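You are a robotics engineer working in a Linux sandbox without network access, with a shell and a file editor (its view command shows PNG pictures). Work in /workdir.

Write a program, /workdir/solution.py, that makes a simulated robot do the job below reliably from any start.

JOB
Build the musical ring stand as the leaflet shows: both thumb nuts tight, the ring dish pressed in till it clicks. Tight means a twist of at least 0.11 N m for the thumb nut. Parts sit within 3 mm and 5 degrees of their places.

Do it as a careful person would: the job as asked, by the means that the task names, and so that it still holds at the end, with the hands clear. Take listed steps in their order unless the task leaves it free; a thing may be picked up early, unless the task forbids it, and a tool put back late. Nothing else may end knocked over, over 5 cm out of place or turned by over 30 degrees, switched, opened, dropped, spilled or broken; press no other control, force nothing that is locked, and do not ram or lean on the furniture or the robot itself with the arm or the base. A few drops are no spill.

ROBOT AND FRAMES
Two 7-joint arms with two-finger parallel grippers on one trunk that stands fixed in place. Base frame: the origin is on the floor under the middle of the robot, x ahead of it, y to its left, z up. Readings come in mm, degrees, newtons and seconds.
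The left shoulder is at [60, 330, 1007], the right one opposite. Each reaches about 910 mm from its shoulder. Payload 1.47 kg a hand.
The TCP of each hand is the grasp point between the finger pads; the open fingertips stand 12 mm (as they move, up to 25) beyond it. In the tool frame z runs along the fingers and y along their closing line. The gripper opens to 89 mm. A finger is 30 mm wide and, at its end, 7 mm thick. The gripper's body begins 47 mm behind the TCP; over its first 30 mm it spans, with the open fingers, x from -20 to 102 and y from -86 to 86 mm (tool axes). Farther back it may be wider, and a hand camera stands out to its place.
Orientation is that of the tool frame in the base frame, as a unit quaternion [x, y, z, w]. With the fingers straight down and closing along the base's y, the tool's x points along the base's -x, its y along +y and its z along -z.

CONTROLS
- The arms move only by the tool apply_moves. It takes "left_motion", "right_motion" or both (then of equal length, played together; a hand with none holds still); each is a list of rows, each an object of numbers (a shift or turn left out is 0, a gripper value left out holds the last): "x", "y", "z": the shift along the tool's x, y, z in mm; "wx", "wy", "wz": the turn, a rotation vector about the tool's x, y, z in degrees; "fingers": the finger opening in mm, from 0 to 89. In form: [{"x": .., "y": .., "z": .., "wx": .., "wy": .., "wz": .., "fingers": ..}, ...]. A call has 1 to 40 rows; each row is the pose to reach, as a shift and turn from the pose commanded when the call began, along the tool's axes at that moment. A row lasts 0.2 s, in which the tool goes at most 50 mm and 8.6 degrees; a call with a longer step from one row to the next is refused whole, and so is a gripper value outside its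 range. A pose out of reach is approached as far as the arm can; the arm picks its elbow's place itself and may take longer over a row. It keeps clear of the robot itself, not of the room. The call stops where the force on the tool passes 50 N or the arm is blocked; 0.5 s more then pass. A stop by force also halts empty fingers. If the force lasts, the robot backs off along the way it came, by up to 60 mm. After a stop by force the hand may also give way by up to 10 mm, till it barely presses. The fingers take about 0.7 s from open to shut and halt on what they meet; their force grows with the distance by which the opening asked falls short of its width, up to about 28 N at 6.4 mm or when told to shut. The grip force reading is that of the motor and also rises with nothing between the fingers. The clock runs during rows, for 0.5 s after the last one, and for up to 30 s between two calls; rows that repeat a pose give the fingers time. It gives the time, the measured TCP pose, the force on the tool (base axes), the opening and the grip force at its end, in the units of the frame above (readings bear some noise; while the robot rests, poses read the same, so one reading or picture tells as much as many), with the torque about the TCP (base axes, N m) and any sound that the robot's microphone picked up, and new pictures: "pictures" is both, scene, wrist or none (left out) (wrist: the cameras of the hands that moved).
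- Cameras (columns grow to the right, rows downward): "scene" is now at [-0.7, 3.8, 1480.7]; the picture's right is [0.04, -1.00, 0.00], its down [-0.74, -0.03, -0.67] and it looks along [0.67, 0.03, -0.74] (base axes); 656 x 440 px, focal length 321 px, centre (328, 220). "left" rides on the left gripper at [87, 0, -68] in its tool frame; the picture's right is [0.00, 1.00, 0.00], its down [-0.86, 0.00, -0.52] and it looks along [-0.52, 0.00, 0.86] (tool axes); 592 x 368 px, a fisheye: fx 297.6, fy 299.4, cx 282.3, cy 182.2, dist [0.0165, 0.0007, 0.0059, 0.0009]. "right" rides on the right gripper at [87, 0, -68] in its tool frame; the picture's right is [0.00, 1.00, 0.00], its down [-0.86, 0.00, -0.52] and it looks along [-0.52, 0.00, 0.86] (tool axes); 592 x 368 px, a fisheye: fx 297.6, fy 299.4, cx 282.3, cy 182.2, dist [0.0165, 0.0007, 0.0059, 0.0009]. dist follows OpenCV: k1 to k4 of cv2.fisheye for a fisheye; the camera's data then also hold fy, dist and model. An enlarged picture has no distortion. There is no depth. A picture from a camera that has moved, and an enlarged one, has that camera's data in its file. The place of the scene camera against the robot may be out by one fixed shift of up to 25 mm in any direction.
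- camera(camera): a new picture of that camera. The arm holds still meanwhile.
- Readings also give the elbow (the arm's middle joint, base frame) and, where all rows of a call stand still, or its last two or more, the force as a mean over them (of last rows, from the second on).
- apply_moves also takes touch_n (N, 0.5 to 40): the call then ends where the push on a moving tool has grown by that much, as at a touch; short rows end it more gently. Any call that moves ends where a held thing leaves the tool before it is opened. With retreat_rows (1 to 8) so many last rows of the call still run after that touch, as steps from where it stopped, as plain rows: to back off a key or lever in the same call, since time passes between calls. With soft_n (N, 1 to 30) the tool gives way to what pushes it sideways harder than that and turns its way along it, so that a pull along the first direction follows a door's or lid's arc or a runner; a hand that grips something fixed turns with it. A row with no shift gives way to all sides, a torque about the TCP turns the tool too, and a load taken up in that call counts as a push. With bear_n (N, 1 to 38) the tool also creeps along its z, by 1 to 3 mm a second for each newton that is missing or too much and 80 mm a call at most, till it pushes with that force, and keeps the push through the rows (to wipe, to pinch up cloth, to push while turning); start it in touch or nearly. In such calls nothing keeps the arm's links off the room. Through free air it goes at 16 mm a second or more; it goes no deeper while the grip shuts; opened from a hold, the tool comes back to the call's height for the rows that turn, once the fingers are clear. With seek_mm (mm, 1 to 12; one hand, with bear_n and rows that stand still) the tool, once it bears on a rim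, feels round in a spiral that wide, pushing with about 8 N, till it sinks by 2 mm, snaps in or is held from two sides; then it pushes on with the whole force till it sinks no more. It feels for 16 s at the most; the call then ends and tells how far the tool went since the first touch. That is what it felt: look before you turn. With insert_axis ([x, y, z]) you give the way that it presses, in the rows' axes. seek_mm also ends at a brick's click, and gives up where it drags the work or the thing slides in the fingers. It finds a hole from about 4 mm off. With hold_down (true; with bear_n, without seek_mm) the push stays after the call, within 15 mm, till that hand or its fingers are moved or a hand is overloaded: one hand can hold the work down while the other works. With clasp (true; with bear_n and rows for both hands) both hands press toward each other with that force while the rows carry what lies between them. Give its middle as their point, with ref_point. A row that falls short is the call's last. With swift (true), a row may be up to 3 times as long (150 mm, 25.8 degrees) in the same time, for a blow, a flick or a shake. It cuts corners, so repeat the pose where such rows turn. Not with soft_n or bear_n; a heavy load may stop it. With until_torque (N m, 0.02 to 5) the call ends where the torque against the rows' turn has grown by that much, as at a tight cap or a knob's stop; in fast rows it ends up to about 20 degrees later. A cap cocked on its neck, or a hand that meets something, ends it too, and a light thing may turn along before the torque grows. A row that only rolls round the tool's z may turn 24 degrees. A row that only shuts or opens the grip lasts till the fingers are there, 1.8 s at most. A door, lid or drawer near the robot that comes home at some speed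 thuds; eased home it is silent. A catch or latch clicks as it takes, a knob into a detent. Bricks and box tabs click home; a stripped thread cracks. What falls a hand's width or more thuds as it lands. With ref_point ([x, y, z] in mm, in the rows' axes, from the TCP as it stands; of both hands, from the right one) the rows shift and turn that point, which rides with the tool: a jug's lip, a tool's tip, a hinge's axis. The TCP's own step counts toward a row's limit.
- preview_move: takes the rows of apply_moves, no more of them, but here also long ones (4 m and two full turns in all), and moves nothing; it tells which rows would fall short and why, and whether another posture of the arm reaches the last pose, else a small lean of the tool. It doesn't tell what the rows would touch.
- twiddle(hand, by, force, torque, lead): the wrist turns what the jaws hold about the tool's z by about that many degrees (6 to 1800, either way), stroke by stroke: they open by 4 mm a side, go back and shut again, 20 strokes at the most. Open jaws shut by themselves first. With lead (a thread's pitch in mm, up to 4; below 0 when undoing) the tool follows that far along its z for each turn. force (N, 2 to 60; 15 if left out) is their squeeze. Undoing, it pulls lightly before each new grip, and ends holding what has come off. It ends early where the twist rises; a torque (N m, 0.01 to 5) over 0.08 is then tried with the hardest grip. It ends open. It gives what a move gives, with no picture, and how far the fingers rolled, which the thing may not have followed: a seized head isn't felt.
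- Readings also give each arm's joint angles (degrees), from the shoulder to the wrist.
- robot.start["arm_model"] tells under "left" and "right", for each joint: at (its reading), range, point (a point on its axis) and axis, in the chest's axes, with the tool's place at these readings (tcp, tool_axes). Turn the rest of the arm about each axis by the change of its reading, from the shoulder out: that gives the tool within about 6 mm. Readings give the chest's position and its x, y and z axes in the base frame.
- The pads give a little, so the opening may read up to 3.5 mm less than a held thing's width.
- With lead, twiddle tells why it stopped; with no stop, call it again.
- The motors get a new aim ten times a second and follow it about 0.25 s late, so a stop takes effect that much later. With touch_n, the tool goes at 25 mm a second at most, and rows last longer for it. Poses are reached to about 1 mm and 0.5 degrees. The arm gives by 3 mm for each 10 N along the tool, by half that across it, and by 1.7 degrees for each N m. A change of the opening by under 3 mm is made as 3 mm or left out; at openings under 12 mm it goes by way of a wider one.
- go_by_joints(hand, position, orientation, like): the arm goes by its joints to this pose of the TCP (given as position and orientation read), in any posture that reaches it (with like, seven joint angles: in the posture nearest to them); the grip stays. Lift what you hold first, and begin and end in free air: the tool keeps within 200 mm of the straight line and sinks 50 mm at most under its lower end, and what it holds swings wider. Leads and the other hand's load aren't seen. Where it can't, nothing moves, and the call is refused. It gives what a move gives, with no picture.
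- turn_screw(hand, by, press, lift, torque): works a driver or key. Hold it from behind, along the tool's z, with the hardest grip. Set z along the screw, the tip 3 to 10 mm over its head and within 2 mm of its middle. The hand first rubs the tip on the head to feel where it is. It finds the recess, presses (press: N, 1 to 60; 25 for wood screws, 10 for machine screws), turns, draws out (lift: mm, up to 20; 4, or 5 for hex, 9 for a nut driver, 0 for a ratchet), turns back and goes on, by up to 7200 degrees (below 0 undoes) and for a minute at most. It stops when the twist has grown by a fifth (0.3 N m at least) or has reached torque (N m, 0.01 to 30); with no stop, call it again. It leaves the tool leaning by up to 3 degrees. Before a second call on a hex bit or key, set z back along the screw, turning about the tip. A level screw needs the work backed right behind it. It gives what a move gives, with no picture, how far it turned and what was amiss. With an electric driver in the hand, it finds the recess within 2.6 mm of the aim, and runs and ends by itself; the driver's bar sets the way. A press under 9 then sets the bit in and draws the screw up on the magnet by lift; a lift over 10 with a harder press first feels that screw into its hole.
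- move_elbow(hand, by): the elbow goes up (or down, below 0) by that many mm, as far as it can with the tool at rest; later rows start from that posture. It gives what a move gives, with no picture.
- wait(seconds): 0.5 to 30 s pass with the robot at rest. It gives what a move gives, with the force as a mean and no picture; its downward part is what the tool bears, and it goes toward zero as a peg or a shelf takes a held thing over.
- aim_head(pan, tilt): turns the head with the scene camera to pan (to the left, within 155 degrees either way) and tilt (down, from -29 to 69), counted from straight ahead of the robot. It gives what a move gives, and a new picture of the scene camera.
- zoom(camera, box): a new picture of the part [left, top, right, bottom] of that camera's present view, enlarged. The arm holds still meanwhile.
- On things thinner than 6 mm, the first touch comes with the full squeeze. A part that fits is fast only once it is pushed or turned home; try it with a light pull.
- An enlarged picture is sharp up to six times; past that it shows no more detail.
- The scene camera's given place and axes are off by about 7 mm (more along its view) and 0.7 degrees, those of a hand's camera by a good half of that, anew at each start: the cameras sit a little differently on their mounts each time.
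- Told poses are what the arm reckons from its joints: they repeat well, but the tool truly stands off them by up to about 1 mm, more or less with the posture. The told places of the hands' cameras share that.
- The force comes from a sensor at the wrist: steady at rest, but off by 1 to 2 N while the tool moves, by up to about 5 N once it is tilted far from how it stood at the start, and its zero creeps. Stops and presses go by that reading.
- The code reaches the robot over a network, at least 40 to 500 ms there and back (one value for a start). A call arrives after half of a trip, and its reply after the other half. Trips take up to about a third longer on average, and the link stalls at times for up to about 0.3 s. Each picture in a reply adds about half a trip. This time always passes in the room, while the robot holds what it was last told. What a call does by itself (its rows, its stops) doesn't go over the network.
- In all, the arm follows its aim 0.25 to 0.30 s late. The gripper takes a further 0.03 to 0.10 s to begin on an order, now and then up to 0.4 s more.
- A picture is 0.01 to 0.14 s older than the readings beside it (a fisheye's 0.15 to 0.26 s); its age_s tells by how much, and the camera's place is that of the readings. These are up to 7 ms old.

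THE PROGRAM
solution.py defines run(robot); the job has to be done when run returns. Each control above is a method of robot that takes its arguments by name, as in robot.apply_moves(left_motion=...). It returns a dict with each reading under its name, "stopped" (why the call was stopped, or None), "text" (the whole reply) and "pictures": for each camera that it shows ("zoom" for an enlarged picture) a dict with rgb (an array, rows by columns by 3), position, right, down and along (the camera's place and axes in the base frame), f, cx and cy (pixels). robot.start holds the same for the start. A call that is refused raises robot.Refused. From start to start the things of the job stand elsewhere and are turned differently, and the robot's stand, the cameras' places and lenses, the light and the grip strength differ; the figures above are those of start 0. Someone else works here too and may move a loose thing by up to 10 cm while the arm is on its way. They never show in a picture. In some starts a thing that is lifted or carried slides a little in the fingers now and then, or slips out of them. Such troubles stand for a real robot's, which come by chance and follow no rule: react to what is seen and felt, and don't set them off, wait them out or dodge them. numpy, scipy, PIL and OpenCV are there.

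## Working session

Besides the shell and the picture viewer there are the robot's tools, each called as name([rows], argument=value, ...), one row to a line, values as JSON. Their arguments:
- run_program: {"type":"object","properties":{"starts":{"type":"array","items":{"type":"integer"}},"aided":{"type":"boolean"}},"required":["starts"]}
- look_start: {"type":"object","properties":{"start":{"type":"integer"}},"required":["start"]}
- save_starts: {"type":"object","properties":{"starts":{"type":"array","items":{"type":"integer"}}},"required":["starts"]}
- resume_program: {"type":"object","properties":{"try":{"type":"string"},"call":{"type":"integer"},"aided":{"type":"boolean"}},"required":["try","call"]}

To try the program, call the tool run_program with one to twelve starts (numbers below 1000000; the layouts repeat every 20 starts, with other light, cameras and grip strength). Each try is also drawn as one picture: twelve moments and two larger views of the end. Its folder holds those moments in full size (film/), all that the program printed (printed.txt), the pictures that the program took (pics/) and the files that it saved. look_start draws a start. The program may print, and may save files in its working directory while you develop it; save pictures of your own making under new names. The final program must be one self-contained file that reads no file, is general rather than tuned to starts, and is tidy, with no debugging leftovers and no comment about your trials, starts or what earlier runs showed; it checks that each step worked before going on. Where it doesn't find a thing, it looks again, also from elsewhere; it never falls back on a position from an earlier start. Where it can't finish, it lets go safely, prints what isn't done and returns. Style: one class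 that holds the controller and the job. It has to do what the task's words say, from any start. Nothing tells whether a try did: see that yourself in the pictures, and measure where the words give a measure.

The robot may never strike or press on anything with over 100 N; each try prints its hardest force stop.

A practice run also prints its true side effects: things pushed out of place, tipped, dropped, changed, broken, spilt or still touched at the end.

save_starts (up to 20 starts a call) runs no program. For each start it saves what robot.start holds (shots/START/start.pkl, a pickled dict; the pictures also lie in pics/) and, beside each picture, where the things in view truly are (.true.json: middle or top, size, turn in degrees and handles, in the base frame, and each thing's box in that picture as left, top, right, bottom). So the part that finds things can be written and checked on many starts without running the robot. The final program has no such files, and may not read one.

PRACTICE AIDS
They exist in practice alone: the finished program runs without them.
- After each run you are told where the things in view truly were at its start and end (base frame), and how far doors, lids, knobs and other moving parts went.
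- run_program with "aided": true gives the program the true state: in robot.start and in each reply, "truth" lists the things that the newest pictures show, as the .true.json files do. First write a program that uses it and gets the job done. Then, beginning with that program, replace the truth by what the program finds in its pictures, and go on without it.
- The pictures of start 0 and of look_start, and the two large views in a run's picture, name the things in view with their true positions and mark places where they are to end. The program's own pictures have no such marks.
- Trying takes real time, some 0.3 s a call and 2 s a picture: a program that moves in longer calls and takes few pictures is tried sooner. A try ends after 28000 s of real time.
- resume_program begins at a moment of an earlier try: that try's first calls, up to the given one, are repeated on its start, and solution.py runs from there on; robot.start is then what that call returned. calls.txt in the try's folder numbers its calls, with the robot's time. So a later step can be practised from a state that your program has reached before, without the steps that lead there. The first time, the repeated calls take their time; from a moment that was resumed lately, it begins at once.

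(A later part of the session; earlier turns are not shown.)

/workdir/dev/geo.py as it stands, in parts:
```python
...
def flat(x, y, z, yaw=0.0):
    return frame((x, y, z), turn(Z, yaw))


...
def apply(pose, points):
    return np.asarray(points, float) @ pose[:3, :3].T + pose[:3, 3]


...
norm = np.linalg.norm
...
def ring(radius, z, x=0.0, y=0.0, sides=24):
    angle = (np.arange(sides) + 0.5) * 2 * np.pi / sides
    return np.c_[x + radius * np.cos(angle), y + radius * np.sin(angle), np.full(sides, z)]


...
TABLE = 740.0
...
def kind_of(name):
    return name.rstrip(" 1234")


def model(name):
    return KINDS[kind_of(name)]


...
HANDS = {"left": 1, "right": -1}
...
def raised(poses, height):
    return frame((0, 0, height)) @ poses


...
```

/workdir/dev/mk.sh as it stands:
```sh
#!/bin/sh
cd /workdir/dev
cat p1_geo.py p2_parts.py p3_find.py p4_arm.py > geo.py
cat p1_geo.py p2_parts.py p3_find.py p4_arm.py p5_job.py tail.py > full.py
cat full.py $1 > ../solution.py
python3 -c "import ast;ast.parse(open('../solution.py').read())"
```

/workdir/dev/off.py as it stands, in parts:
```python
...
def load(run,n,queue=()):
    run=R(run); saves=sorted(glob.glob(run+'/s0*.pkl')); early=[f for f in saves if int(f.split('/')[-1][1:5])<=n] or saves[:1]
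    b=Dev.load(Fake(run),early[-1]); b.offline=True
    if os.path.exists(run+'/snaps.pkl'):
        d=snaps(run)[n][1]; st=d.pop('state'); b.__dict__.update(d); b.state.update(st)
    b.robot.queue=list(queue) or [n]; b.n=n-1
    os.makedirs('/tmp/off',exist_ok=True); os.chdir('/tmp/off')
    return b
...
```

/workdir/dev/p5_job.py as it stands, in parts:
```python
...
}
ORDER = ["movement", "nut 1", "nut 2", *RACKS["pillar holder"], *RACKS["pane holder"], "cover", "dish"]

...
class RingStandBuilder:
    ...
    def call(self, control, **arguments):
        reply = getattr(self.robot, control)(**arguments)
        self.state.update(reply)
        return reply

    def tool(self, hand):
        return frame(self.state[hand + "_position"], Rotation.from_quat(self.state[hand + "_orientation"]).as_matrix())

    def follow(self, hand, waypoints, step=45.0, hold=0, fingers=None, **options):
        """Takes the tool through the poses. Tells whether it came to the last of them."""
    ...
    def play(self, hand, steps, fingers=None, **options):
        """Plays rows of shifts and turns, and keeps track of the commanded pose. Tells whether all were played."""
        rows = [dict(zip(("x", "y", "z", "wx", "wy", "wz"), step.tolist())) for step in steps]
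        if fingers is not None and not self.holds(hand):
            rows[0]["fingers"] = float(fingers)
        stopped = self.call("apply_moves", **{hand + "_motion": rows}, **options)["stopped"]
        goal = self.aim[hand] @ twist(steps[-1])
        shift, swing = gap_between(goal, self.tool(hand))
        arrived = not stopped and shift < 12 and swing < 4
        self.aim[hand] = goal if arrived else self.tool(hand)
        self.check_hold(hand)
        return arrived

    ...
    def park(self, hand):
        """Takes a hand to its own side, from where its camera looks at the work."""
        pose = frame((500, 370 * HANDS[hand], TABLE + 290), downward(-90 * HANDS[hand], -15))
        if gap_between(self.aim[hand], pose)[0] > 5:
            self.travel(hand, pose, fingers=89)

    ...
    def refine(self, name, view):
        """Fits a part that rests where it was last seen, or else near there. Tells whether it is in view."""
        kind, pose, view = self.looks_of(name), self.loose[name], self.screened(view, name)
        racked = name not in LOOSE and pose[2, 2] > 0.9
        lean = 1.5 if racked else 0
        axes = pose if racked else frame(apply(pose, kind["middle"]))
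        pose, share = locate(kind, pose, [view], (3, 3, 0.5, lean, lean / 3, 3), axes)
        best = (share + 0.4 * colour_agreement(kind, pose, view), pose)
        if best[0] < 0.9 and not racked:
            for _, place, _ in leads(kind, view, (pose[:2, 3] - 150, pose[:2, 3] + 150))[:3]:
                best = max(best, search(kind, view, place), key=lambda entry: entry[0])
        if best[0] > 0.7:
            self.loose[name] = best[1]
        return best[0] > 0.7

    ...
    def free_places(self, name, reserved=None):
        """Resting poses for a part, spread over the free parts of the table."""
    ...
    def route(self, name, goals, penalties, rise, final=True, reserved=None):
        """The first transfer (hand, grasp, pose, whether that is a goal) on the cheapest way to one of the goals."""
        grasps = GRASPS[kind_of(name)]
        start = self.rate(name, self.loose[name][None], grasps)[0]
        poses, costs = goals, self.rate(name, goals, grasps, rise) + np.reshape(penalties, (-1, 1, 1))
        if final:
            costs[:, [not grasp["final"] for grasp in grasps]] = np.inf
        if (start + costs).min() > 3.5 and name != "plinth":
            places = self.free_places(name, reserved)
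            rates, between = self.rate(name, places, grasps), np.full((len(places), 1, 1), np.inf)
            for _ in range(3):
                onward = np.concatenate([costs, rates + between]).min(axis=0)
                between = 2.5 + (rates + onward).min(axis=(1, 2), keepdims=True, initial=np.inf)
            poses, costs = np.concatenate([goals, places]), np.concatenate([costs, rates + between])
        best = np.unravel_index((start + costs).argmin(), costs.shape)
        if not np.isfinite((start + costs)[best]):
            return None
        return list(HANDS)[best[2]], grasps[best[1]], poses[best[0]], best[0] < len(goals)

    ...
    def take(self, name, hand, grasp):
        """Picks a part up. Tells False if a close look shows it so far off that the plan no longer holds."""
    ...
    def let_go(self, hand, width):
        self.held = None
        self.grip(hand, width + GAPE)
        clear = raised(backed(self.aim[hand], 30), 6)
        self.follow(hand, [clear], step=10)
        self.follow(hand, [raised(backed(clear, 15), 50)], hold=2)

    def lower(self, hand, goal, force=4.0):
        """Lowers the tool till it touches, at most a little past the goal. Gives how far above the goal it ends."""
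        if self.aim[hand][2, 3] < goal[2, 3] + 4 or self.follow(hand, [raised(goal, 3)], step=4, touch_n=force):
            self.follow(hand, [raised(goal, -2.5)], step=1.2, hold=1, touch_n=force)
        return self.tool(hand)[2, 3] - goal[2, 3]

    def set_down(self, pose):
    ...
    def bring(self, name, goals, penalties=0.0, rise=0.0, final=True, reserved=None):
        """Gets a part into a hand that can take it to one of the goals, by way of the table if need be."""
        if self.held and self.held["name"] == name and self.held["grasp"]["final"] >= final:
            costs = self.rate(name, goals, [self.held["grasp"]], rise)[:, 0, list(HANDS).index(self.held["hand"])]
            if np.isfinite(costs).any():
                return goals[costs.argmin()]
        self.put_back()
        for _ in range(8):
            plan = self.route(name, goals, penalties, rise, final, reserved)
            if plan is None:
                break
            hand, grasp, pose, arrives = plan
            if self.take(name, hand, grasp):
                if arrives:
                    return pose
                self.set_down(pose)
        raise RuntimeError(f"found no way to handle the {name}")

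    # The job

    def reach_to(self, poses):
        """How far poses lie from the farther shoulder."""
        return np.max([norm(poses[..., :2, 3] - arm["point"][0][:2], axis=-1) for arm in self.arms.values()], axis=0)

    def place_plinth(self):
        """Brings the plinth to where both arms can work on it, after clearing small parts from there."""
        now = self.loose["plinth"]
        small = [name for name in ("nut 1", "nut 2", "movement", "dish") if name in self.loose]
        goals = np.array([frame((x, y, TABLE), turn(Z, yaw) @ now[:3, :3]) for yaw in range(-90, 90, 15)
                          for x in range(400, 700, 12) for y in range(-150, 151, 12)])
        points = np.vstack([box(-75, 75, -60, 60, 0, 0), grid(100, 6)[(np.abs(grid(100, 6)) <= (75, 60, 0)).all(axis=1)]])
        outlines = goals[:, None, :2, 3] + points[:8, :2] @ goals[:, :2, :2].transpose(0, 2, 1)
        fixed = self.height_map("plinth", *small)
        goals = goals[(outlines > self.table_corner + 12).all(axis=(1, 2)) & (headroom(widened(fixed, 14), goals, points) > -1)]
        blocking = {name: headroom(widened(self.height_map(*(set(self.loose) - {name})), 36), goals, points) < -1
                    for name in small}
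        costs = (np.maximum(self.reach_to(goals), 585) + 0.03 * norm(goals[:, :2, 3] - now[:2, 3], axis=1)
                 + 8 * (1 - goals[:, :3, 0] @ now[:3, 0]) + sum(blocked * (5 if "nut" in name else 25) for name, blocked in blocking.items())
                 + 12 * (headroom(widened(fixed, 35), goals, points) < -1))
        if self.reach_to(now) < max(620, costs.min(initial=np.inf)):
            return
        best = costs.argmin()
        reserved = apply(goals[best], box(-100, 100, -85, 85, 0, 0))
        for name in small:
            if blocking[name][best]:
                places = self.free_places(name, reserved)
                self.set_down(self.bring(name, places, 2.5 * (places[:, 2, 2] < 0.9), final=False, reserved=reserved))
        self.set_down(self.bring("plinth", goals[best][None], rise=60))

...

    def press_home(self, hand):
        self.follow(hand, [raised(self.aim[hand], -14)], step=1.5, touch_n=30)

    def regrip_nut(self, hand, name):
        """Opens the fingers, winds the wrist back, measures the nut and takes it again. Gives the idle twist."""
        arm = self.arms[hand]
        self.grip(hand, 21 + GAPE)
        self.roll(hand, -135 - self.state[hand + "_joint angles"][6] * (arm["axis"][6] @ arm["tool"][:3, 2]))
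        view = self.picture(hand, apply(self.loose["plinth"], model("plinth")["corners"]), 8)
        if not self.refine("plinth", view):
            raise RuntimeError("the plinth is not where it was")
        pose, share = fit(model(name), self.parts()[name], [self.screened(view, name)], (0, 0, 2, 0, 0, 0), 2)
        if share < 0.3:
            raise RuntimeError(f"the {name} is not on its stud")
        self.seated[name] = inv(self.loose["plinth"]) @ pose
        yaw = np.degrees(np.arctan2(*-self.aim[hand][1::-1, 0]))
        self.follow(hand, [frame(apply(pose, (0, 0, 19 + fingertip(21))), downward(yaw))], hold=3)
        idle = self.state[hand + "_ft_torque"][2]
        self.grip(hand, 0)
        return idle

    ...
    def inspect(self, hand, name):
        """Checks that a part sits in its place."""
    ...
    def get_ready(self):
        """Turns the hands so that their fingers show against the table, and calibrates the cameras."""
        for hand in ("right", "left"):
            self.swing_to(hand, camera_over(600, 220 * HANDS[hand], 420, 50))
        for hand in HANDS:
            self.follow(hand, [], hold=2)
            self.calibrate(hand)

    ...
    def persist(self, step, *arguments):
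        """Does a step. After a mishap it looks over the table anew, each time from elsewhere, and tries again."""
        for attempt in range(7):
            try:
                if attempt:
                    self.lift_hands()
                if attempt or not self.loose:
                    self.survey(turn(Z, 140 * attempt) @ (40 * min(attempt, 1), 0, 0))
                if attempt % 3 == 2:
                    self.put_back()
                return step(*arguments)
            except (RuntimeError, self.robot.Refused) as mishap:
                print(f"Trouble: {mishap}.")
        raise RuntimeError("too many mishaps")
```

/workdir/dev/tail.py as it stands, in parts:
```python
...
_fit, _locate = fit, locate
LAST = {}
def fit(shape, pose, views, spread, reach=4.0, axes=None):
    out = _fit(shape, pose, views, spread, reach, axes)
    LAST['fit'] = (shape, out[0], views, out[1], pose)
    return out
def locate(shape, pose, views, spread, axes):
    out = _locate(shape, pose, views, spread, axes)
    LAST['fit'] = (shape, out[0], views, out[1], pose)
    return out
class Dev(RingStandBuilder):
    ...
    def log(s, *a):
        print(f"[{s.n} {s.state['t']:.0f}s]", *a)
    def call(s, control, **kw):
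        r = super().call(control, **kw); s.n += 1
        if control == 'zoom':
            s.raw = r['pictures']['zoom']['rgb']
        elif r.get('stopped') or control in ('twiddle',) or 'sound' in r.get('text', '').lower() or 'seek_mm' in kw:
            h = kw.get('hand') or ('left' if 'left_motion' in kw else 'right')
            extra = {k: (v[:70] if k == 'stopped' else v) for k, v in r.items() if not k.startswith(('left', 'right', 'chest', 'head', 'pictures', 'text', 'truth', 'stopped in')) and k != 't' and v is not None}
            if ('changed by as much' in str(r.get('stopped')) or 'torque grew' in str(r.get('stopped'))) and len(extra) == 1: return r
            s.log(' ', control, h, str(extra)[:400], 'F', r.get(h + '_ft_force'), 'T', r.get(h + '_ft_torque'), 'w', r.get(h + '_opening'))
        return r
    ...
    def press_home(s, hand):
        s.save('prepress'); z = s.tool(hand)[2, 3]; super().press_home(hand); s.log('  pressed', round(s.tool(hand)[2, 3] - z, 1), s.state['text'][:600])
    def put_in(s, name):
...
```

run_program(starts=[2,17])

```text
start 2: the program ran to its end; ended at 423 s after 125 calls; force stops 0; side effects: none; picture: runs/023_start2/film.png
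truly, at the start (base frame, mm): wooden plinth middle [587.0, -40.0, 757.0], turned -5.0 degrees; music movement middle [613.0, -262.0, 749.0], turned 13.0 degrees; pillar middle [736.0, -126.0, 803.0], turned -83.0 degrees; pillar middle [742.0, -172.0, 803.0], turned -83.0 degrees; pillar middle [747.0, -218.0, 803.0], turned -83.0 degrees; pillar middle [753.0, -263.0, 803.0], turned -83.0 degrees; long pane middle [513.0, 269.0, 774.0], turned -96.0 degrees; long pane middle [556.0, 264.0, 774.0], turned -96.0 degrees; short pane middle [525.0, 180.0, 774.0], turned -6.0 degrees; short pane middle [521.0, 140.0, 774.0], turned -6.0 degrees; wooden cover middle [721.0, 192.0, 751.0], turned 53.0 degrees; thumb nut middle [670.0, -369.0, 750.0], turned -5.0 degrees; thumb nut middle [581.0, -332.0, 750.0], turned 108.0 degrees; ring dish middle [491.0, -270.0, 773.0], turned 73.0 degrees; pane holder middle [530.0, 222.0, 749.0], turned -96.0 degrees; pillar holder middle [750.0, -236.0, 757.0], turned -83.0 degrees
truly, at the end (base frame, mm): wooden plinth middle [531.0, -5.0, 757.0], turned -4.0 degrees; music movement middle [653.0, -319.0, 749.0], turned 18.0 degrees; pillar middle [736.0, -126.0, 803.0], turned -83.0 degrees; pillar middle [742.0, -172.0, 803.0], turned -83.0 degrees; pillar middle [747.0, -218.0, 803.0], turned -83.0 degrees; pillar middle [753.0, -263.0, 803.0], turned -83.0 degrees; long pane middle [513.0, 269.0, 774.0], turned -96.0 degrees; long pane middle [556.0, 264.0, 774.0], turned -96.0 degrees; short pane middle [525.0, 180.0, 774.0], turned -6.0 degrees; short pane middle [521.0, 140.0, 774.0], turned -6.0 degrees; wooden cover middle [721.0, 192.0, 751.0], turned 53.0 degrees; thumb nut middle [670.0, -369.0, 750.0], turned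 -5.0 degrees; thumb nut middle [581.0, -332.0, 750.0], turned 108.0 degrees; ring dish middle [491.0, -270.0, 773.0], turned 73.0 degrees; pane holder middle [530.0, 222.0, 749.0], turned -96.0 degrees; slotted step middle [480.0, 655.0, 749.0], turned -89.0 degrees
3. -263.  765.   12.    0.] place [532.  -6. 787.  -4.   0.] w 42 True 0.3s
[45 111s]   look movement True 0.85 [0.52 0.06]
[49 117s]   grip 0.0 20.0 [-0.3, -0.6, -0.1] [0.05 0.4  0.3 ]
Trouble: the fingers missed the movement.
[65 153s] survey [ 414. -418.] {'plinth': [531.0, -4.0], 'cover': [721.0, 193.0], 'pane holder': [530.0, 223.0], 'pillar holder': [751.0, -237.0], 'movement': [653.0, -320.0], 'nut 1': [682.0, -372.0], 'nut 2': [576.0, -321.0], 'dish': [488.0, -320.0]}
[65 153s] route movement None
Trouble: found no way to handle the movement.
[77 205s] survey [ 414. -418.] {'plinth': [531.0, -4.0], 'cover': [722.0, 193.0], 'pane holder': [530.0, 222.0], 'pillar holder': [751.0, -237.0], 'movement': [653.0, -320.0], 'nut 1': [578.0, -320.0], 'nut 2': [683.0, -372.0], 'dish': [487.0, -320.0]}
[77 205s] route movement None
Trouble: found no way to handle the movement.
[89 265s] survey [ 414. -418.] {'plinth': [531.0, -4.0], 'cover': [722.0, 193.0], 'pane holder': [530.0, 222.0], 'pillar holder': [751.0, -237.0], 'movement': [653.0, -320.0], 'nut 1': [576.0, -320.0], 'nut 2': [683.0, -371.0], 'dish': [487.0, -320.0]}
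[89 265s] route movement None
Trouble: found no way to handle the movement.
[101 320s] survey [ 414. -418.] {'plinth': [531.0, -4.0], 'cover': [721.0, 193.0], 'pane holder': [530.0, 222.0], 'pillar holder': [751.0, -237.0], 'movement': [654.0, -320.0], 'nut 1': [682.0, -372.0], 'nut 2': [578.0, -320.0], 'dish': [488.0, -320.0]}
[101 320s] route movement None
Trouble: found no way to handle the movement.
[113 369s] survey [ 414. -418.] {'plinth': [531.0, -4.0], 'cover': [722.0, 193.0], 'pane holder': [531.0, 222.0], 'pillar holder': [751.0, -237.0], 'movement': [653.0, -320.0], 'nut 1': [577.0, -321.0], 'nut 2': [683.0, -372.0], 'dish': [487.0, -320.0]}
[113 369s] route movement None
Trouble: found no way to handle the movement.
[125 422s] survey [ 414. -418.] {'plinth': [531.0, -4.0], 'cover': [721.0, 193.0], 'pane holder': [530.0, 222.0], 'pillar holder': [751.0, -237.0], 'movement': [653.0, -321.0], 'nut 1': [683.0, -372.0], 'nut 2': [577.0, -321.0], 'dish': [487.0, -320.0]}
[125 422s] route movement None
Trouble: found no way to handle the movement.
Traceback (most recent call last):
  File "solution.py", line 1451, in run
    for n in ORDER: b.persist(b.build_in,n); b.save(n)
                    ~~~~~~~~~^^^^^^^^^^^^^^
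  File "solution.py", line 1333, in persist
    raise RuntimeError("too many mishaps")
RuntimeError: too many mishaps

start 17: the program ran to its end; ended at 987 s after 537 calls; force stops 0; side effects: none; picture: runs/023_start17/film.png
truly, at the start (base frame, mm): wooden plinth middle [557.0, 50.0, 757.0], turned -3.0 degrees; music movement middle [745.0, -96.0, 749.0], turned 116.0 degrees; pillar middle [593.0, -87.0, 803.0], turned -76.0 degrees; pillar middle [605.0, -132.0, 803.0], turned -76.0 degrees; pillar middle [616.0, -176.0, 803.0], turned -76.0 degrees; pillar middle [627.0, -221.0, 803.0], turned -76.0 degrees; long pane middle [507.0, 335.0, 774.0], turned -80.0 degrees; long pane middle [551.0, 343.0, 774.0], turned -80.0 degrees; short pane middle [544.0, 253.0, 774.0], turned 10.0 degrees; short pane middle [551.0, 214.0, 774.0], turned 10.0 degrees; wooden cover middle [723.0, 246.0, 751.0], turned 11.0 degrees; thumb nut middle [433.0, -125.0, 750.0], turned -133.0 degrees; thumb nut middle [496.0, -84.0, 750.0], turned -113.0 degrees; ring dish middle [731.0, -390.0, 773.0], turned -34.0 degrees; pane holder middle [537.0, 295.0, 749.0], turned -80.0 degrees
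truly, at the end (base frame, mm): wooden plinth middle [504.0, 45.0, 757.0], turned -2.0 degrees; music movement middle [504.0, 45.0, 770.0], turned 178.0 degrees; pillar middle [561.0, 0.0, 789.0], turned 178.0 degrees; pillar middle [445.0, 5.0, 790.0], turned 177.0 degrees; pillar middle [564.0, 86.0, 789.0], turned 178.0 degrees; pillar middle [448.0, 90.0, 789.0], turned -4.0 degrees; long pane middle [507.0, 87.0, 788.0], turned 178.0 degrees; long pane middle [503.0, 2.0, 788.0], turned -2.0 degrees; short pane middle [447.0, 48.0, 788.0], turned 88.0 degrees; short pane middle [563.0, 42.0, 788.0], turned 88.0 degrees; wooden cover middle [505.0, 45.0, 827.0], turned -2.0 degrees; thumb nut middle [467.0, 47.0, 778.0], turned -115.0 degrees; thumb nut middle [541.0, 43.0, 778.0], turned 57.0 degrees; ring dish middle [504.0, 45.0, 829.0], turned 115.0 degrees; pane holder middle [537.0, 295.0, 749.0], turned -80.0 degrees; pillar holder middle [620.0, -194.0, 757.0], turned -76.0 degrees
853s]   inspect short pane 2 0.72 [-1.01  0.15 -0.1   0.1   0.2   0.02]
[470 853s] === saved short pane 2
[470 853s] === saved precover
[470 853s] route cover left pick [724. 244. 775.  10.   0.] place [504.  45. 851.  -3.   0.] w 27.6 True 0.3s
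[473 861s]   look cover True 0.93 [1.51 0.09]
[477 867s]   grip 28.5 27.8 [0.1, -0.6, 0.8] [-0.38  0.12 -0.8 ]
[481 872s]   gauge cover share 0.77 plinth 0.74 [-0.61  2.28  0.11 -0.13] inhand [ 0.64 -0.55 -0.43 -0.25  0.21 -0.02] aim-cam [-0.1   0.19  0.25  0.01 -0.11  0.04]
[484 876s]   gauge cover share 0.67 plinth 0.72 [-1.01  3.27  0.1  -0.49] inhand [-0.05 -0.17 -0.36  0.01 -0.24  0.08] aim-cam [ 0.17  0.17 -0.16  0.11  0.02 -0.11]
[487 884s]   lower 0.2 [0.8, -0.1, 3.3]
[492 888s]   inspect cover 0.91 [ 0.07  0.05 -0.11 -0.26 -0.11  0.02]
[492 888s] === saved cover
[492 888s] === saved predish
[492 888s] route dish right pick [ 722. -394.  797.   15.    9.] place [714.  59. 767.  90.  58.] w 5 False 2.4s
[496 904s]   look dish True 0.91 [1.25 0.09]
[500 911s]   grip 4.8 26.3 [0.0, -0.2, 0.4] [-0.51  0.66  0.18]
[505 923s]   lower 2.9 [0.2, 0.0, 1.6]
[509 927s]   look dish True 0.77 [1.4 2.6]
[509 927s] route dish left pick [709. 118. 792. -87.  -3.] place [506.  63. 869.  87. -75.] w 15.8 True 0.5s
[514 946s]   look dish True 0.66 [2.73 0.02]
[518 952s]   grip 15.5 27.6 [0.0, -0.1, 0.7] [-0.05  0.17 -1.04]
[523 963s]   gauge dish share 0.78 plinth 0.88 [-1.27  0.9  -0.49 -0.06] inhand [ 1.06  0.13  0.06 -0.13 -0.56  0.05] aim-cam [-0.11  0.03 -0.08  0.1  -0.04  0.13]
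[526 967s]   gauge dish share 0.80 plinth 0.87 [-1.12  0.78 -0.18 -0.07] inhand [ 0.01  0.01  0.   -0.12 -0.11 -0.  ] aim-cam [-0.16 -0.25 -0.25  0.05 -0.05 -0.06]
[529 976s]   lower 3.5 [0.0, 0.3, 2.3]
[529 976s] === saved prepress
[530 979s]   pressed -2.3 t: 979.0
left_position: [506.0, 62.8, 871.0]
left_orientation: [0.575, 0.541, -0.447, 0.421]
left_ft_force: [-5.6, 4.6, 27.2]
left_ft_torque: [-0.28, 0.32, -0.15]
left_opening: 16.0
left_finger_force: 28.0
left_joint angles: [7.3, 26.4, -1.7, 122.2, 84.7, 77.3, 32.3]
left_elbow: [236.1, 309.1, 1246.2]
right_position: [498.8, -368.5, 1030.7]
right_orientation: [-0.701, 0.701, 0.09, 0.092]
right_ft_force: [0.0, -0.6, 0.5]
right_ft_torque: [0.04, 0.01, -0.03]
right_opening: 88.8
right_finger_force: 0.1
right_joint angles: [-16.2, -5.4, 3.6, 112.9, 15.2, 76.1, 73.3]
right_elbow: [85.0, -334.0, 130
[535 984s]   inspect dish 0.75 [-1.2  -0.48  1.34  0.08 -0.89 -0.12]
[535 984s] === saved dish
DONE
```

```bash
cd /workdir; grep -v "saved\|  grip\|look.*True" runs/023_start17/printed.txt | sed 's/inhand/\n      inhand/' | grep -v "^      inhand" | cut -c1-170 | head -90; stat -c '%y %n' runs/023_start*/s00*plinth.pkl runs/023_start*/printed.txt runs/023_start*/solution.py
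```

```text
[9 12s] cal left 0.82 [ 1.71 -0.25 -2.09  0.38 -0.03  0.26]
[16 18s] cal right 0.91 [-1.91 -0.11  0.68  0.02 -0.23  0.13]
[27 45s] survey [ 364. -418.] {'plinth': [557.0, 50.0], 'cover': [724.0, 244.0], 'pane holder': [538.0, 295.0], 'pillar holder': [622.0, -194.0], 'movement': [747.0, -95.
[27 45s] route plinth left pick [557.  50. 779.  87.   0.] place [508.  42. 779.  87.   0.] w 79 True 0.4s
[38 88s]   lower -0.6 [-0.1, -0.1, -2.2]
[42 92s] route movement left pick [746. -93. 769. -64.  30.] place [506.  43. 789.  -3.  30.] w 42 True 0.3s
[53 115s]   gauge movement share 0.76 plinth 0.98 [-1.45  0.52  0.65 -0.15] 
[56 118s]   gauge movement share 0.75 plinth 0.99 [-1.18  0.35  0.79 -0.14] 
[59 124s]   lower 0.4 [-2.1, 1.7, 6.0]
[64 129s]   inspect movement 0.82 [-0.11 -0.02 -0.12 -0.19  0.15  0.17]
[64 129s] route nut 1 right pick [ 440. -118.  770.   48.  -18.] place [718.  82. 767.  90.  60.] w 21.1 False 10.5s
[78 172s]   lower 4.4 [-0.1, 0.6, 0.2]
[82 177s] route nut 1 left pick [720. 100. 785.  -0.   0.] place [473.  44. 813.  -3.   0.] w 21.1 True 1.0s
[95 206s]   gauge nut 1 share 0.80 plinth 0.84 [-1.   -1.49  1.19 -0.13] 
[98 209s]   gauge nut 1 share 0.78 plinth 0.82 [-0.89 -0.83  0.64 -0.07] 
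[101 214s]   lower 0.3 [-0.2, -0.2, 0.7]
 z30.1 z29.5 z28.9 z28.3 z27.7 z27.1 z26.5 z25.9 z25.2 T0.09/F4 T0.10/F5 T0.10/F5 T0.10/F6 T0.15/F5 T0.19/F5[174 341s]   inspect nut 1 0.77 [-0.11  0.34 -0.04  0.39  0.53
[174 341s] route nut 2 left pick [503. -71. 769.  67.  -8.] place [660.  28. 771. -90.  70.] w 21.1 False 9.0s
[186 376s]   lower 1.4 [0.4, -0.4, 1.1]
[190 380s] route nut 2 left pick [660.  12. 785. -89.   0.] place [544.  40. 814.  -4.   0.] w 21.1 True 0.6s
[192 385s] route nut 2 left pick [660.  12. 784. -80.   0.] place [544.  40. 814.  -4.   0.] w 21.1 True 0.6s
[194 388s] route nut 2 left pick [660.  12. 784.   0.   0.] place [544.  40. 814.  -4.   0.] w 21.1 True 0.6s
[204 405s]   gauge nut 2 share 0.69 plinth 0.85 [-1.31 -0.52  0.87 -0.16] 
[207 408s]   gauge nut 2 share 0.74 plinth 0.79 [-1.12 -0.17  0.7  -0.13] 
[210 414s]   lower 0.2 [-1.6, 0.6, 4.6]
 z30.1 z29.4 z28.8 z28.2 z27.6 z27.0 z26.4 z25.8 z25.1 T0.08/F6 T0.07/F6 T0.09/F6 T0.10/F6 T0.10/F6 T0.13/F6 T0.12/F6 T0.15/F6 T0.19/F6[286 544s]   inspect nut 2 0.78 [-0
[286 544s] route pillar 1 right pick [595. -87. 829. 104.   0.] place [560.  -1. 815.  -3.   0.] w 17 True 0.3s
[299 572s]   gauge pillar 1 share 0.84 plinth 0.84 [2.34 0.92 0.8  0.15] 
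[302 575s]   gauge pillar 1 share 0.88 plinth 0.84 [2.53 0.8  1.15 0.2 ] 
[305 580s]   lower -0.5 [-1.5, -0.6, 3.5]
[310 585s]   inspect pillar 1 0.89 [ 0.03 -0.1   0.2   0.05 -0.05 -0.6 ]
[310 585s] route pillar 2 right pick [ 606. -132.  829.  104.    0.] place [446.   5. 816.  -2.   0.] w 17 True 0.3s
[322 607s]   gauge pillar 2 share 0.82 plinth 0.86 [ 3.15 -0.25  0.78  0.21] 
[325 610s]   gauge pillar 2 share 0.88 plinth 0.77 [ 3.03 -0.59  0.41  0.25] 
[328 616s]   lower -0.0 [-2.1, -1.7, 6.5]
[333 621s]   inspect pillar 2 0.87 [-0.01  0.04  0.17  0.08 -0.04  0.11]
[333 621s] route pillar 3 right pick [ 617. -177.  829.  104.    0.] place [565.  86. 816.  -2.   0.] w 17 True 0.3s
[345 644s]   gauge pillar 3 share 0.89 plinth 0.88 [ 2.39  0.12  0.88 -0.11] 
[348 648s]   gauge pillar 3 share 0.88 plinth 0.88 [ 2.43 -0.1   1.15 -0.05] 
[351 654s]   lower -1.0 [-0.8, -0.6, 3.3]
[356 658s]   inspect pillar 3 0.87 [ 0.03 -0.06  0.13  0.01 -0.14  0.29]
[356 658s] route pillar 4 right pick [ 629. -222.  829.  -76.    0.] place [449.  91. 817.  -2.   0.] w 17 True 0.3s
[366 677s]   gauge pillar 4 share 0.87 plinth 0.88 [ 3.12 -0.57  1.34  0.15] 
[369 680s]   gauge pillar 4 share 0.85 plinth 0.84 [ 3.1  -0.75  1.26  0.18] 
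[372 686s]   lower -0.7 [-1.3, -1.3, 4.4]
[377 691s]   inspect pillar 4 0.86 [-0.09  0.13  0.06 -0.07  0.08  0.82]
[377 691s] route long pane 1 left pick [551. 342. 807. -80.   0.] place [504.   2. 823.  -3.   0.] w 4 True 0.3s
[390 721s]   gauge long pane 1 share 0.68 plinth 0.84 [-0.95  1.26 -0.06 -0.19] 
[393 724s]   gauge long pane 1 share 0.78 plinth 0.83 [-0.89  1.33 -0.33 -0.23] 
[396 733s]   lower 0.7 [-1.4, 0.7, 6.0]
[401 737s]   inspect long pane 1 0.77 [ 0.48 -1.11 -0.32 -0.84  0.05  0.28]
[401 737s] route long pane 2 left pick [508. 335. 807. 100.   0.] place [507.  87. 821.  -3.   0.] w 4 True 0.3s
[412 758s]   gauge long pane 2 share 0.75 plinth 0.80 [-1.48  2.15 -0.44 -0.04] 
[415 761s]   gauge long pane 2 share 0.71 plinth 0.79 [-1.3   2.11 -0.61 -0.04] 
[418 770s]   lower 0.2 [-1.2, 1.8, 4.1]
[423 775s]   inspect long pane 2 0.63 [-0.87  0.51 -0.44  0.01  0.09  0.32]
[423 775s] route short pane 1 left pick [551. 214. 807.  10.   0.] place [563.  42. 821.  88.   0.] w 4 True 0.3s
[434 794s]   gauge short pane 1 share 0.87 plinth 0.77 [-2.03  2.53 -0.1  -0.14] 
[437 797s]   gauge short pane 1 share 0.81 plinth 0.74 [-2.17  2.83 -0.46 -0.11] 
[440 801s]   gauge short pane 1 share 0.85 plinth 0.75 [-2.04  2.8   0.02 -0.1 ] 
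[443 810s]   lower -0.4 [-1.0, 0.5, 4.0]
[448 814s]   inspect short pane 1 0.67 [ 0.44 -0.38  1.01  0.13 -0.73 -0.48]
[448 814s] route short pane 2 left pick [545. 252. 807.  10.   0.] place [446.  48. 821.  87.   0.] w 4 True 0.3s
[459 836s]   gauge short pane 2 share 0.80 plinth 0.70 [-2.2   2.12  0.09 -0.1 ] 
[462 839s]   gauge short pane 2 share 0.78 plinth 0.70 [-2.15  3.04 -0.37 -0.11] 
[465 848s]   lower 0.9 [-1.5, 0.5, 7.1]
[470 853s]   inspect short pane 2 0.72 [-1.01  0.15 -0.1   0.1   0.2   0.02]
[470 853s] route cover left pick [724. 244. 775.  10.   0.] place [504.  45. 851.  -3.   0.] w 27.6 True 0.3s
[481 872s]   gauge cover share 0.77 plinth 0.74 [-0.61  2.28  0.11 -0.13] 
[484 876s]   gauge cover share 0.67 plinth 0.72 [-1.01  3.27  0.1  -0.49] 
[487 884s]   lower 0.2 [0.8, -0.1, 3.3]
[492 888s]   inspect cover 0.91 [ 0.07  0.05 -0.11 -0.26 -0.11  0.02]
[492 888s] route dish right pick [ 722. -394.  797.   15.    9.] place [714.  59. 767.  90.  58.] w 5 False 2.4s
[505 923s]   lower 2.9 [0.2, 0.0, 1.6]
[509 927s] route dish left pick [709. 118. 792. -87.  -3.] place [506.  63. 869.  87. -75.] w 15.8 True 0.5s
[523 963s]   gauge dish share 0.78 plinth 0.88 [-1.27  0.9  -0.49 -0.06] 
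[526 967s]   gauge dish share 0.80 plinth 0.87 [-1.12  0.78 -0.18 -0.07] 
[529 976s]   lower 3.5 [0.0, 0.3, 2.3]
[530 979s]   pressed -2.3 t: 979.0
left_position: [506.0, 62.8, 871.0]
left_orientation: [0.575, 0.541, -0.447, 0.421]
left_ft_force: [-5.6, 4.6, 27.2]
left_ft_torque: [-0.28, 0.32, -0.15]
left_opening: 16.0
left_finger_force: 28.0
left_joint angles: [7.3, 26.4, -1.7, 122.2, 84.7, 77.3, 32.3]
left_elbow: [236.1, 309.1, 1246.2]
right_position: [498.8, -368.5, 1030.7]
right_orientation: [-0.701, 0.701, 0.09, 0.092]
right_ft_force: [0.0, -0.6, 0.5]
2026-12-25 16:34:58.973045939 +0000 runs/023_start17/s0042_plinth.pkl
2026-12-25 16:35:09.922735720 +0000 runs/023_start2/s0042_plinth.pkl
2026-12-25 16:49:58.429346609 +0000 runs/023_start17/printed.txt
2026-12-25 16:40:23.139014191 +0000 runs/023_start2/printed.txt
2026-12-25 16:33:43.358231885 +0000 runs/023_start17/solution.py
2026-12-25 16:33:43.179309507 +0000 runs/023_start2/solution.py
```

View /workdir/runs/023_start17/film.png

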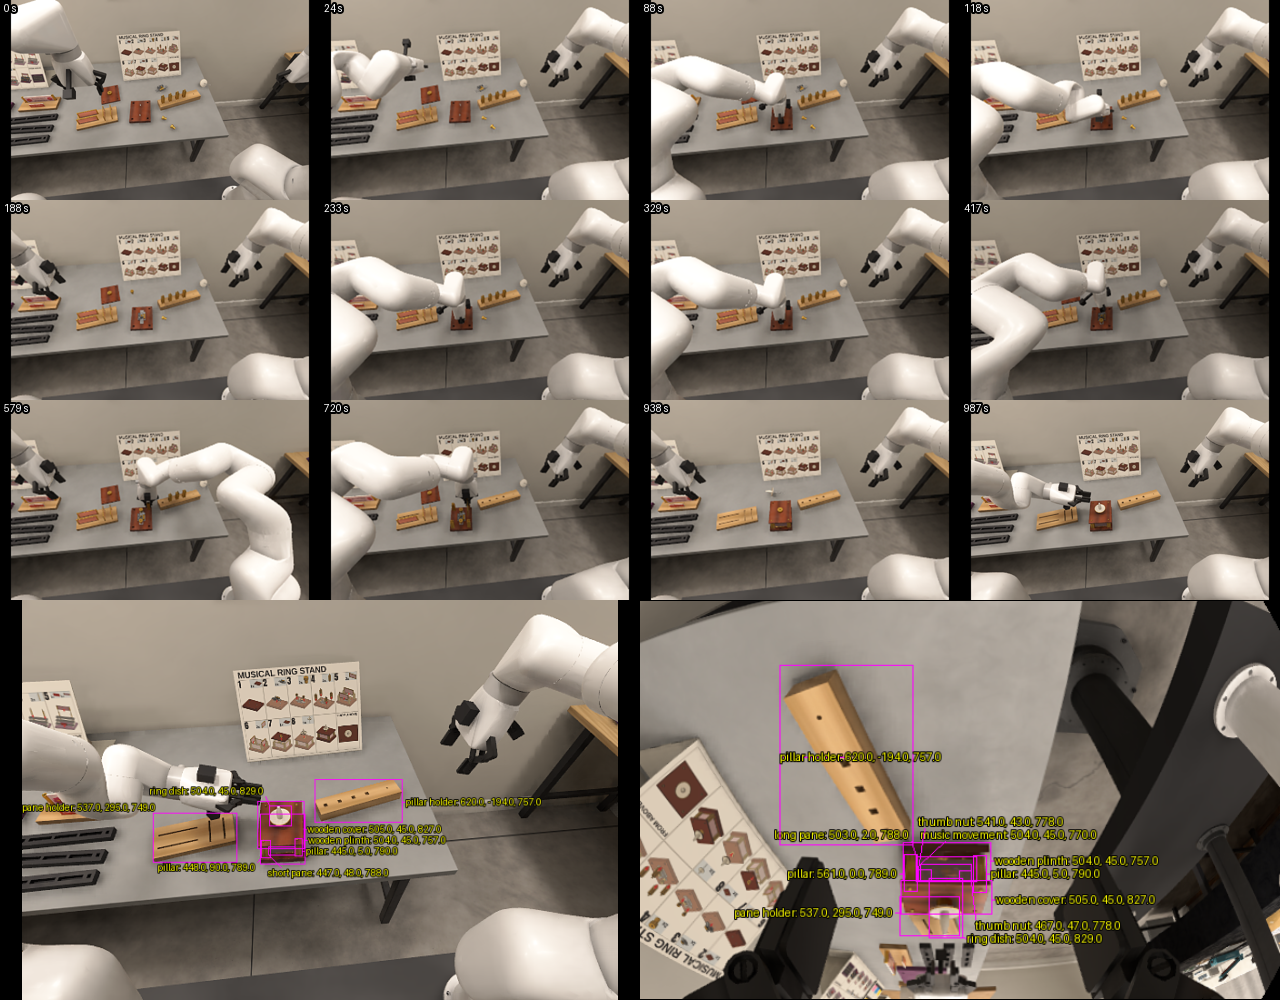

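```bash
cd /workdir; cat > dev/x2.py <<'EOF'
def run(robot):
    b=Dev.load(robot,'/workdir/runs/023_start17/s0529_prepress.pkl')
    try:
        h='left'
        for k in range(9):
            b.follow(h,[raised(b.aim[h],-1.6)],hold=1)
            t=b.state['text'].split('\n')
            print(k,b.tool(h)[2,3],b.state[h+'_ft_force'],[l for l in t if not l.startswith(('left','right','chest','head','t:'))])
        print([k for k in b.state if not k.startswith(('left','right'))])
        b.let_go(h,16); b.seated['dish']=flat(0,0,28.4); b.inspect(h,'dish')
    except Exception: traceback.print_exc(file=sys.stdout)
EOF
sh dev/mk.sh x2.py
```

```text
(no output)
```

resume_program(try="023_start17", call=529)

```text
start 17: the program ran to its end; ended at 992 s after 14 calls; force stops 0; side effects: none; picture: runs/024_start17/film.png
truly, at the start (base frame, mm): wooden plinth middle [557.0, 50.0, 757.0], turned -3.0 degrees; music movement middle [745.0, -96.0, 749.0], turned 116.0 degrees; pillar middle [593.0, -87.0, 803.0], turned -76.0 degrees; pillar middle [605.0, -132.0, 803.0], turned -76.0 degrees; pillar middle [616.0, -176.0, 803.0], turned -76.0 degrees; pillar middle [627.0, -221.0, 803.0], turned -76.0 degrees; long pane middle [507.0, 335.0, 774.0], turned -80.0 degrees; long pane middle [551.0, 343.0, 774.0], turned -80.0 degrees; short pane middle [544.0, 253.0, 774.0], turned 10.0 degrees; short pane middle [551.0, 214.0, 774.0], turned 10.0 degrees; wooden cover middle [723.0, 246.0, 751.0], turned 11.0 degrees; thumb nut middle [433.0, -125.0, 750.0], turned -133.0 degrees; thumb nut middle [496.0, -84.0, 750.0], turned -113.0 degrees; ring dish middle [731.0, -390.0, 773.0], turned -34.0 degrees; pane holder middle [537.0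, 295.0, 749.0], turned -80.0 degrees
truly, at the end (base frame, mm): wooden plinth middle [504.0, 45.0, 757.0], turned -2.0 degrees; music movement middle [504.0, 45.0, 770.0], turned 178.0 degrees; pillar middle [561.0, -1.0, 789.0], turned 178.0 degrees; pillar middle [445.0, 4.0, 789.0], turned 177.0 degrees; pillar middle [564.0, 85.0, 789.0], turned 178.0 degrees; pillar middle [448.0, 90.0, 789.0], turned -4.0 degrees; long pane middle [507.0, 87.0, 788.0], turned 178.0 degrees; long pane middle [503.0, 1.0, 788.0], turned -2.0 degrees; short pane middle [447.0, 47.0, 788.0], turned 88.0 degrees; short pane middle [563.0, 42.0, 788.0], turned 88.0 degrees; wooden cover middle [505.0, 44.0, 827.0], turned -2.0 degrees; thumb nut middle [467.0, 47.0, 778.0], turned -115.0 degrees; thumb nut middle [541.0, 43.0, 778.0], turned 57.0 degrees; ring dish middle [504.0, 45.0, 829.0], turned 115.0 degrees; pane holder middle [537.0, 295.0, 749.0], turned -80.0 degrees; pillar holder middle [620.0, -194.0, 757.0], turned -76.0 degrees
times; it has an f, cx and cy of its own', '2.18 times; it has an f, cx and cy of its own', '4.92 times; it has an f, cx and cy of its own', '5.59 times; it has an f, cx and cy of its own', '1.95 times; it has an f, cx and cy of its own', '5.66 times; it has an f, cx and cy of its own', '3.19 times; it has an f, cx and cy of its own', '4.11 times; it has an f, cx and cy of its own', '1.38 times; it has an f, cx and cy of its own', '5.61 times; it has an f, cx and cy of its own', '1.89 times; it has an f, cx and cy of its own', '4.91 times; it has an f, cx and cy of its own', '2.09 times; it has an f, cx and cy of its own', '1.61 times; it has an f, cx and cy of its own', '5.63 times; it has an f, cx and cy of its own', '2.48 times; it has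 an f, cx and cy of its own', '4.96 times; it has an f, cx and cy of its own', '5.60 times; it has an f, cx and cy of its own', '1.09 times; it has an f, cx and cy of its own', '1.82 times; it has an f, cx and cy of its own', '2.49 times; it has an f, cx and cy of its own', '6.03 times; it has an f, cx and cy of its own', '6.11 times; it has an f, cx and cy of its own', '1.28 times; it has an f, cx and cy of its own', '6.12 times; it has an f, cx and cy of its own', '5.12 times; it has an f, cx and cy of its own', '1.33 times; it has an f, cx and cy of its own', '5.68 times; it has an f, cx and cy of its own', '2.20 times; it has an f, cx and cy of its own', '2.46 times; it has an f, cx and cy of its own', '5.24 times; it has an f, cx and cy of its own', '1.47 times; it has an f, cx and cy of its own', '5.82 times; it has an f, cx and cy of its own', '1.52 times; it has an f, cx and cy of its own', '5.23 times; it has an f, cx and cy of its own', '1.48 times; it has an f, cx and cy of its own', '5.75 times; it has an f, cx and cy of its own', '2.05 times; it has an f, cx and cy of its own', '5.80 times; it has an f, cx and cy of its own', '1.50 times; it has an f, cx and cy of its own', '5.88 times; it has an f, cx and cy of its own', '5.98 times; it has an f, cx and cy of its own', 'stopped in row 4 (right hand)', '2.37 times; it has an f, cx and cy of its own', '2.14 times; it has an f, cx and cy of its own', '3.66 times; it has an f, cx and cy of its own', '3.83 times; it has an f, cx and cy of its own', 'pictures', 'heard']
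[540 990s]   short left [507.83  91.   884.77] [506.8  91.5 872.5] [12.33  1.22] [5.3, 25.0, -3.4, 123.2, 81.9, 78.4, 32.9] None
[543 991s]   inspect dish 0.74 [-0.47  1.58  1.47 -0.71 -0.1   0.06]
```

```bash
cd /workdir; cut -c1-260 runs/024_start17/printed.txt
```

```text
0 873.0 [-0.5, 1.0, 5.1] []
1 872.9 [-1.2, 1.5, 7.6] []
2 872.8 [-2.2, 2.2, 11.7] []
3 872.7 [-2.5, 2.8, 13.8] []
4 872.6 [-2.2, 2.4, 15.2] []
5 872.1 [-2.4, 2.2, 18.2] []
6 871.4 [-4.0, 3.3, 20.2] ['heard: snap']
7 871.4 [-4.5, 3.8, 23.3] []
[538 986s]   short left [505.5  62.5 858.9] [506.1  62.  871.3] [12.42  1.16] [7.4, 26.3, -1.7, 122.3, 84.8, 77.1, 32.3] None
8 871.3 [-4.7, 2.7, 24.9] []
['stopped', 'text', 't', 'chest position', 'chest axes', 'head pan, tilt', 'arm_model', '1.44 times; it has an f, cx and cy of its own', '2.10 times; it has an f, cx and cy of its own', '2.98 times; it has an f, cx and cy of its own', '1.59 times; it has an f,
[540 990s]   short left [507.83  91.   884.77] [506.8  91.5 872.5] [12.33  1.22] [5.3, 25.0, -3.4, 123.2, 81.9, 78.4, 32.9] None
[543 991s]   inspect dish 0.74 [-0.47  1.58  1.47 -0.71 -0.1   0.06]
```

```bash
cd /workdir && cat > dev/ed.py <<'EOF'
class F:
    def __init__(s,p): s.p='/workdir/dev/'+p; s.s=open(s.p).read()
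    def rep(s,a,b,n=1):
        assert a in s.s, 'MISSING: '+a
        s.s=s.s.replace(a,b) if n==0 else s.s.replace(a,b,n); return s
    def between(s,a,b,new):
        i=s.s.index(a); j=s.s.index(b,i); s.s=s.s[:i]+new+s.s[j:]; return s
    def save(s): open(s.p,'w').write(s.s)
EOF
cd dev; python3 - <<'EOF'
from ed import F
f=F('p5_job.py')
f.rep('''        reply = getattr(self.robot, control)(**arguments)
        self.state.update(reply)
''','''        reply = getattr(self.robot, control)(**arguments)
        self.state.update({"heard": None, **reply})
''')
f.rep('''arrived = not stopped and shift < 12 and swing < 4''','''arrived = not stopped and shift < 12 + 0.6 * norm(self.state[hand + "_ft_force"]) and swing < 4''')
f.rep('''        pose, share = locate(kind, pose, [view], (3, 3, 0.5, lean, lean / 3, 3), axes)
''','''        swivel = 0 if kind_of(name) == "nut" and abs(pose[2, 2]) > 0.9 else 3
        pose, share = locate(kind, pose, [view], (3, 3, 0.5, lean, lean / 3, swivel), axes)
''')
f.between('''    def press_home(self''','''    def regrip_nut(''','''    def press_home(self, hand):
        """Presses the dish down, a little harder each time, till it clicks."""
        start, idle = self.aim[hand], self.state[hand + "_ft_force"][2]
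        for _ in range(14):
            self.follow(hand, [raised(self.aim[hand], -2)], hold=1)
            clicked = any(sound in str(self.state["heard"]) for sound in ("snap", "click"))
            if clicked or self.state[hand + "_ft_force"][2] - idle > 34:
                break
        self.follow(hand, [raised(start, -1.5)], step=4, hold=1)
        if not clicked:
            raise RuntimeError("the dish does not click")

''')
f.between('''        for _ in range(8):
            plan = self.route(''','''    # The job''','''        for _ in range(8):
            plan = self.route(name, goals, penalties, rise, final, reserved)
            if plan is None:
                if reserved is None and self.make_room(name):
                    continue
                break
            hand, grasp, pose, arrives = plan
            if self.take(name, hand, grasp):
                if arrives:
                    return pose
                self.set_down(pose)
        raise RuntimeError(f"found no way to handle the {name}")

    def put_aside(self, name, reserved):
        """Moves a part to a free place outside the reserved outline."""
        places = self.free_places(name, reserved)
        self.set_down(self.bring(name, places, 2.5 * (places[:, 2, 2] < 0.9), final=False, reserved=reserved))

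    def make_room(self, name):
        """Moves the nearest small part away from one that is hemmed in. Tells whether there was one."""
        middles = {other: apply(pose, model(other)["middle"]) for other, pose in self.loose.items()}
        reserved = ring(130, TABLE, *middles[name][:2])
        for distance, other in sorted((norm(middles[other] - middles[name]), other) for other in SMALL if other in middles):
            if 0 < distance < 125 and self.route(other, self.free_places(other, reserved), 0, 0, False, reserved):
                self.put_aside(other, reserved)
                return True
        return False

''')
f.rep('''        small = [name for name in ("nut 1", "nut 2", "movement", "dish") if name in self.loose]''','''        small = [name for name in SMALL if name in self.loose]''')
f.rep('''                places = self.free_places(name, reserved)
                self.set_down(self.bring(name, places, 2.5 * (places[:, 2, 2] < 0.9), final=False, reserved=reserved))
''','''                self.put_aside(name, reserved)
''')
f.rep('''ORDER = [''','''SMALL = ["movement", "nut 1", "nut 2", "dish"]
ORDER = [''')
f.save()
f=F('tail.py')
f.rep('''        print(f"[{s.n} {s.state['t']:.0f}s]", *a)''','''        with open('log.txt', 'a') as f: _print(f"[{s.n} {s.state['t']:.0f}s]", *a, file=f)''')
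f.rep('''LAST = {}''','''LAST = {}
_print = print
def print(*a, **k):
    with open('log.txt', 'a') as f: _print(*a, **k, file=f)
    if not k: _print(f"[{LAST.get('n')}]", *a)''')
f.rep('''s.n += 1
''','''s.n += 1; LAST['n'] = s.n
''')
f.rep("""'sound' in r.get('text', '').lower()""","""r.get('heard')""")
f.rep('''round(s.tool(hand)[2, 3] - z, 1), s.state['text'][:600])''','''round(s.tool(hand)[2, 3] - z, 1))''')
f.save()
EOF
cat > x1.py <<'EOF'
def run(robot):
    b=Dev(robot)
    try:
        b.get_ready(); b.persist(b.place_plinth); b.save('plinth')
        for n in ORDER: b.persist(b.build_in,n); b.save(n)
        for h in HANDS: b.park(h)
        print('DONE')
    except Exception: print(traceback.format_exc()[-500:])
EOF
sed -i 's/for attempt in range(7):/for attempt in range(4):/' p5_job.py; sh mk.sh x1.py; cat /tmp/lay.py | head -30; ls /tmp/*.py
```

```text
import pickle,json,glob
for s in range(20):
    seen={}
    for c in ('scene','left','right'):
        d=json.load(open(f'shots/{s}/pics/000_{c}.true.json'))
        if s==0 and c=='scene': print(d)
        T=d if isinstance(d,list) else d.get('things',d)
        for t in T:
            seen[(t['name'],tuple(t.get('centre',t.get('middle',[0]))))]=t
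    st=pickle.load(open(f'shots/{s}/start.pkl','rb'))
    print('==',s,st['left_position'],st['right_position'],st['head pan, tilt'],st['chest position'],st['pictures']['scene']['position'])
    for k,t in seen.items():
        print('   ',t['name'],t.get('centre'),t.get('size'),t.get('yaw'),t.get('tilt'))
/tmp/c1.py
/tmp/c2.py
/tmp/c3.py
/tmp/c4.py
/tmp/f1.py
/tmp/f2.py
/tmp/lay.py
/tmp/s1.py
/tmp/t.py
```

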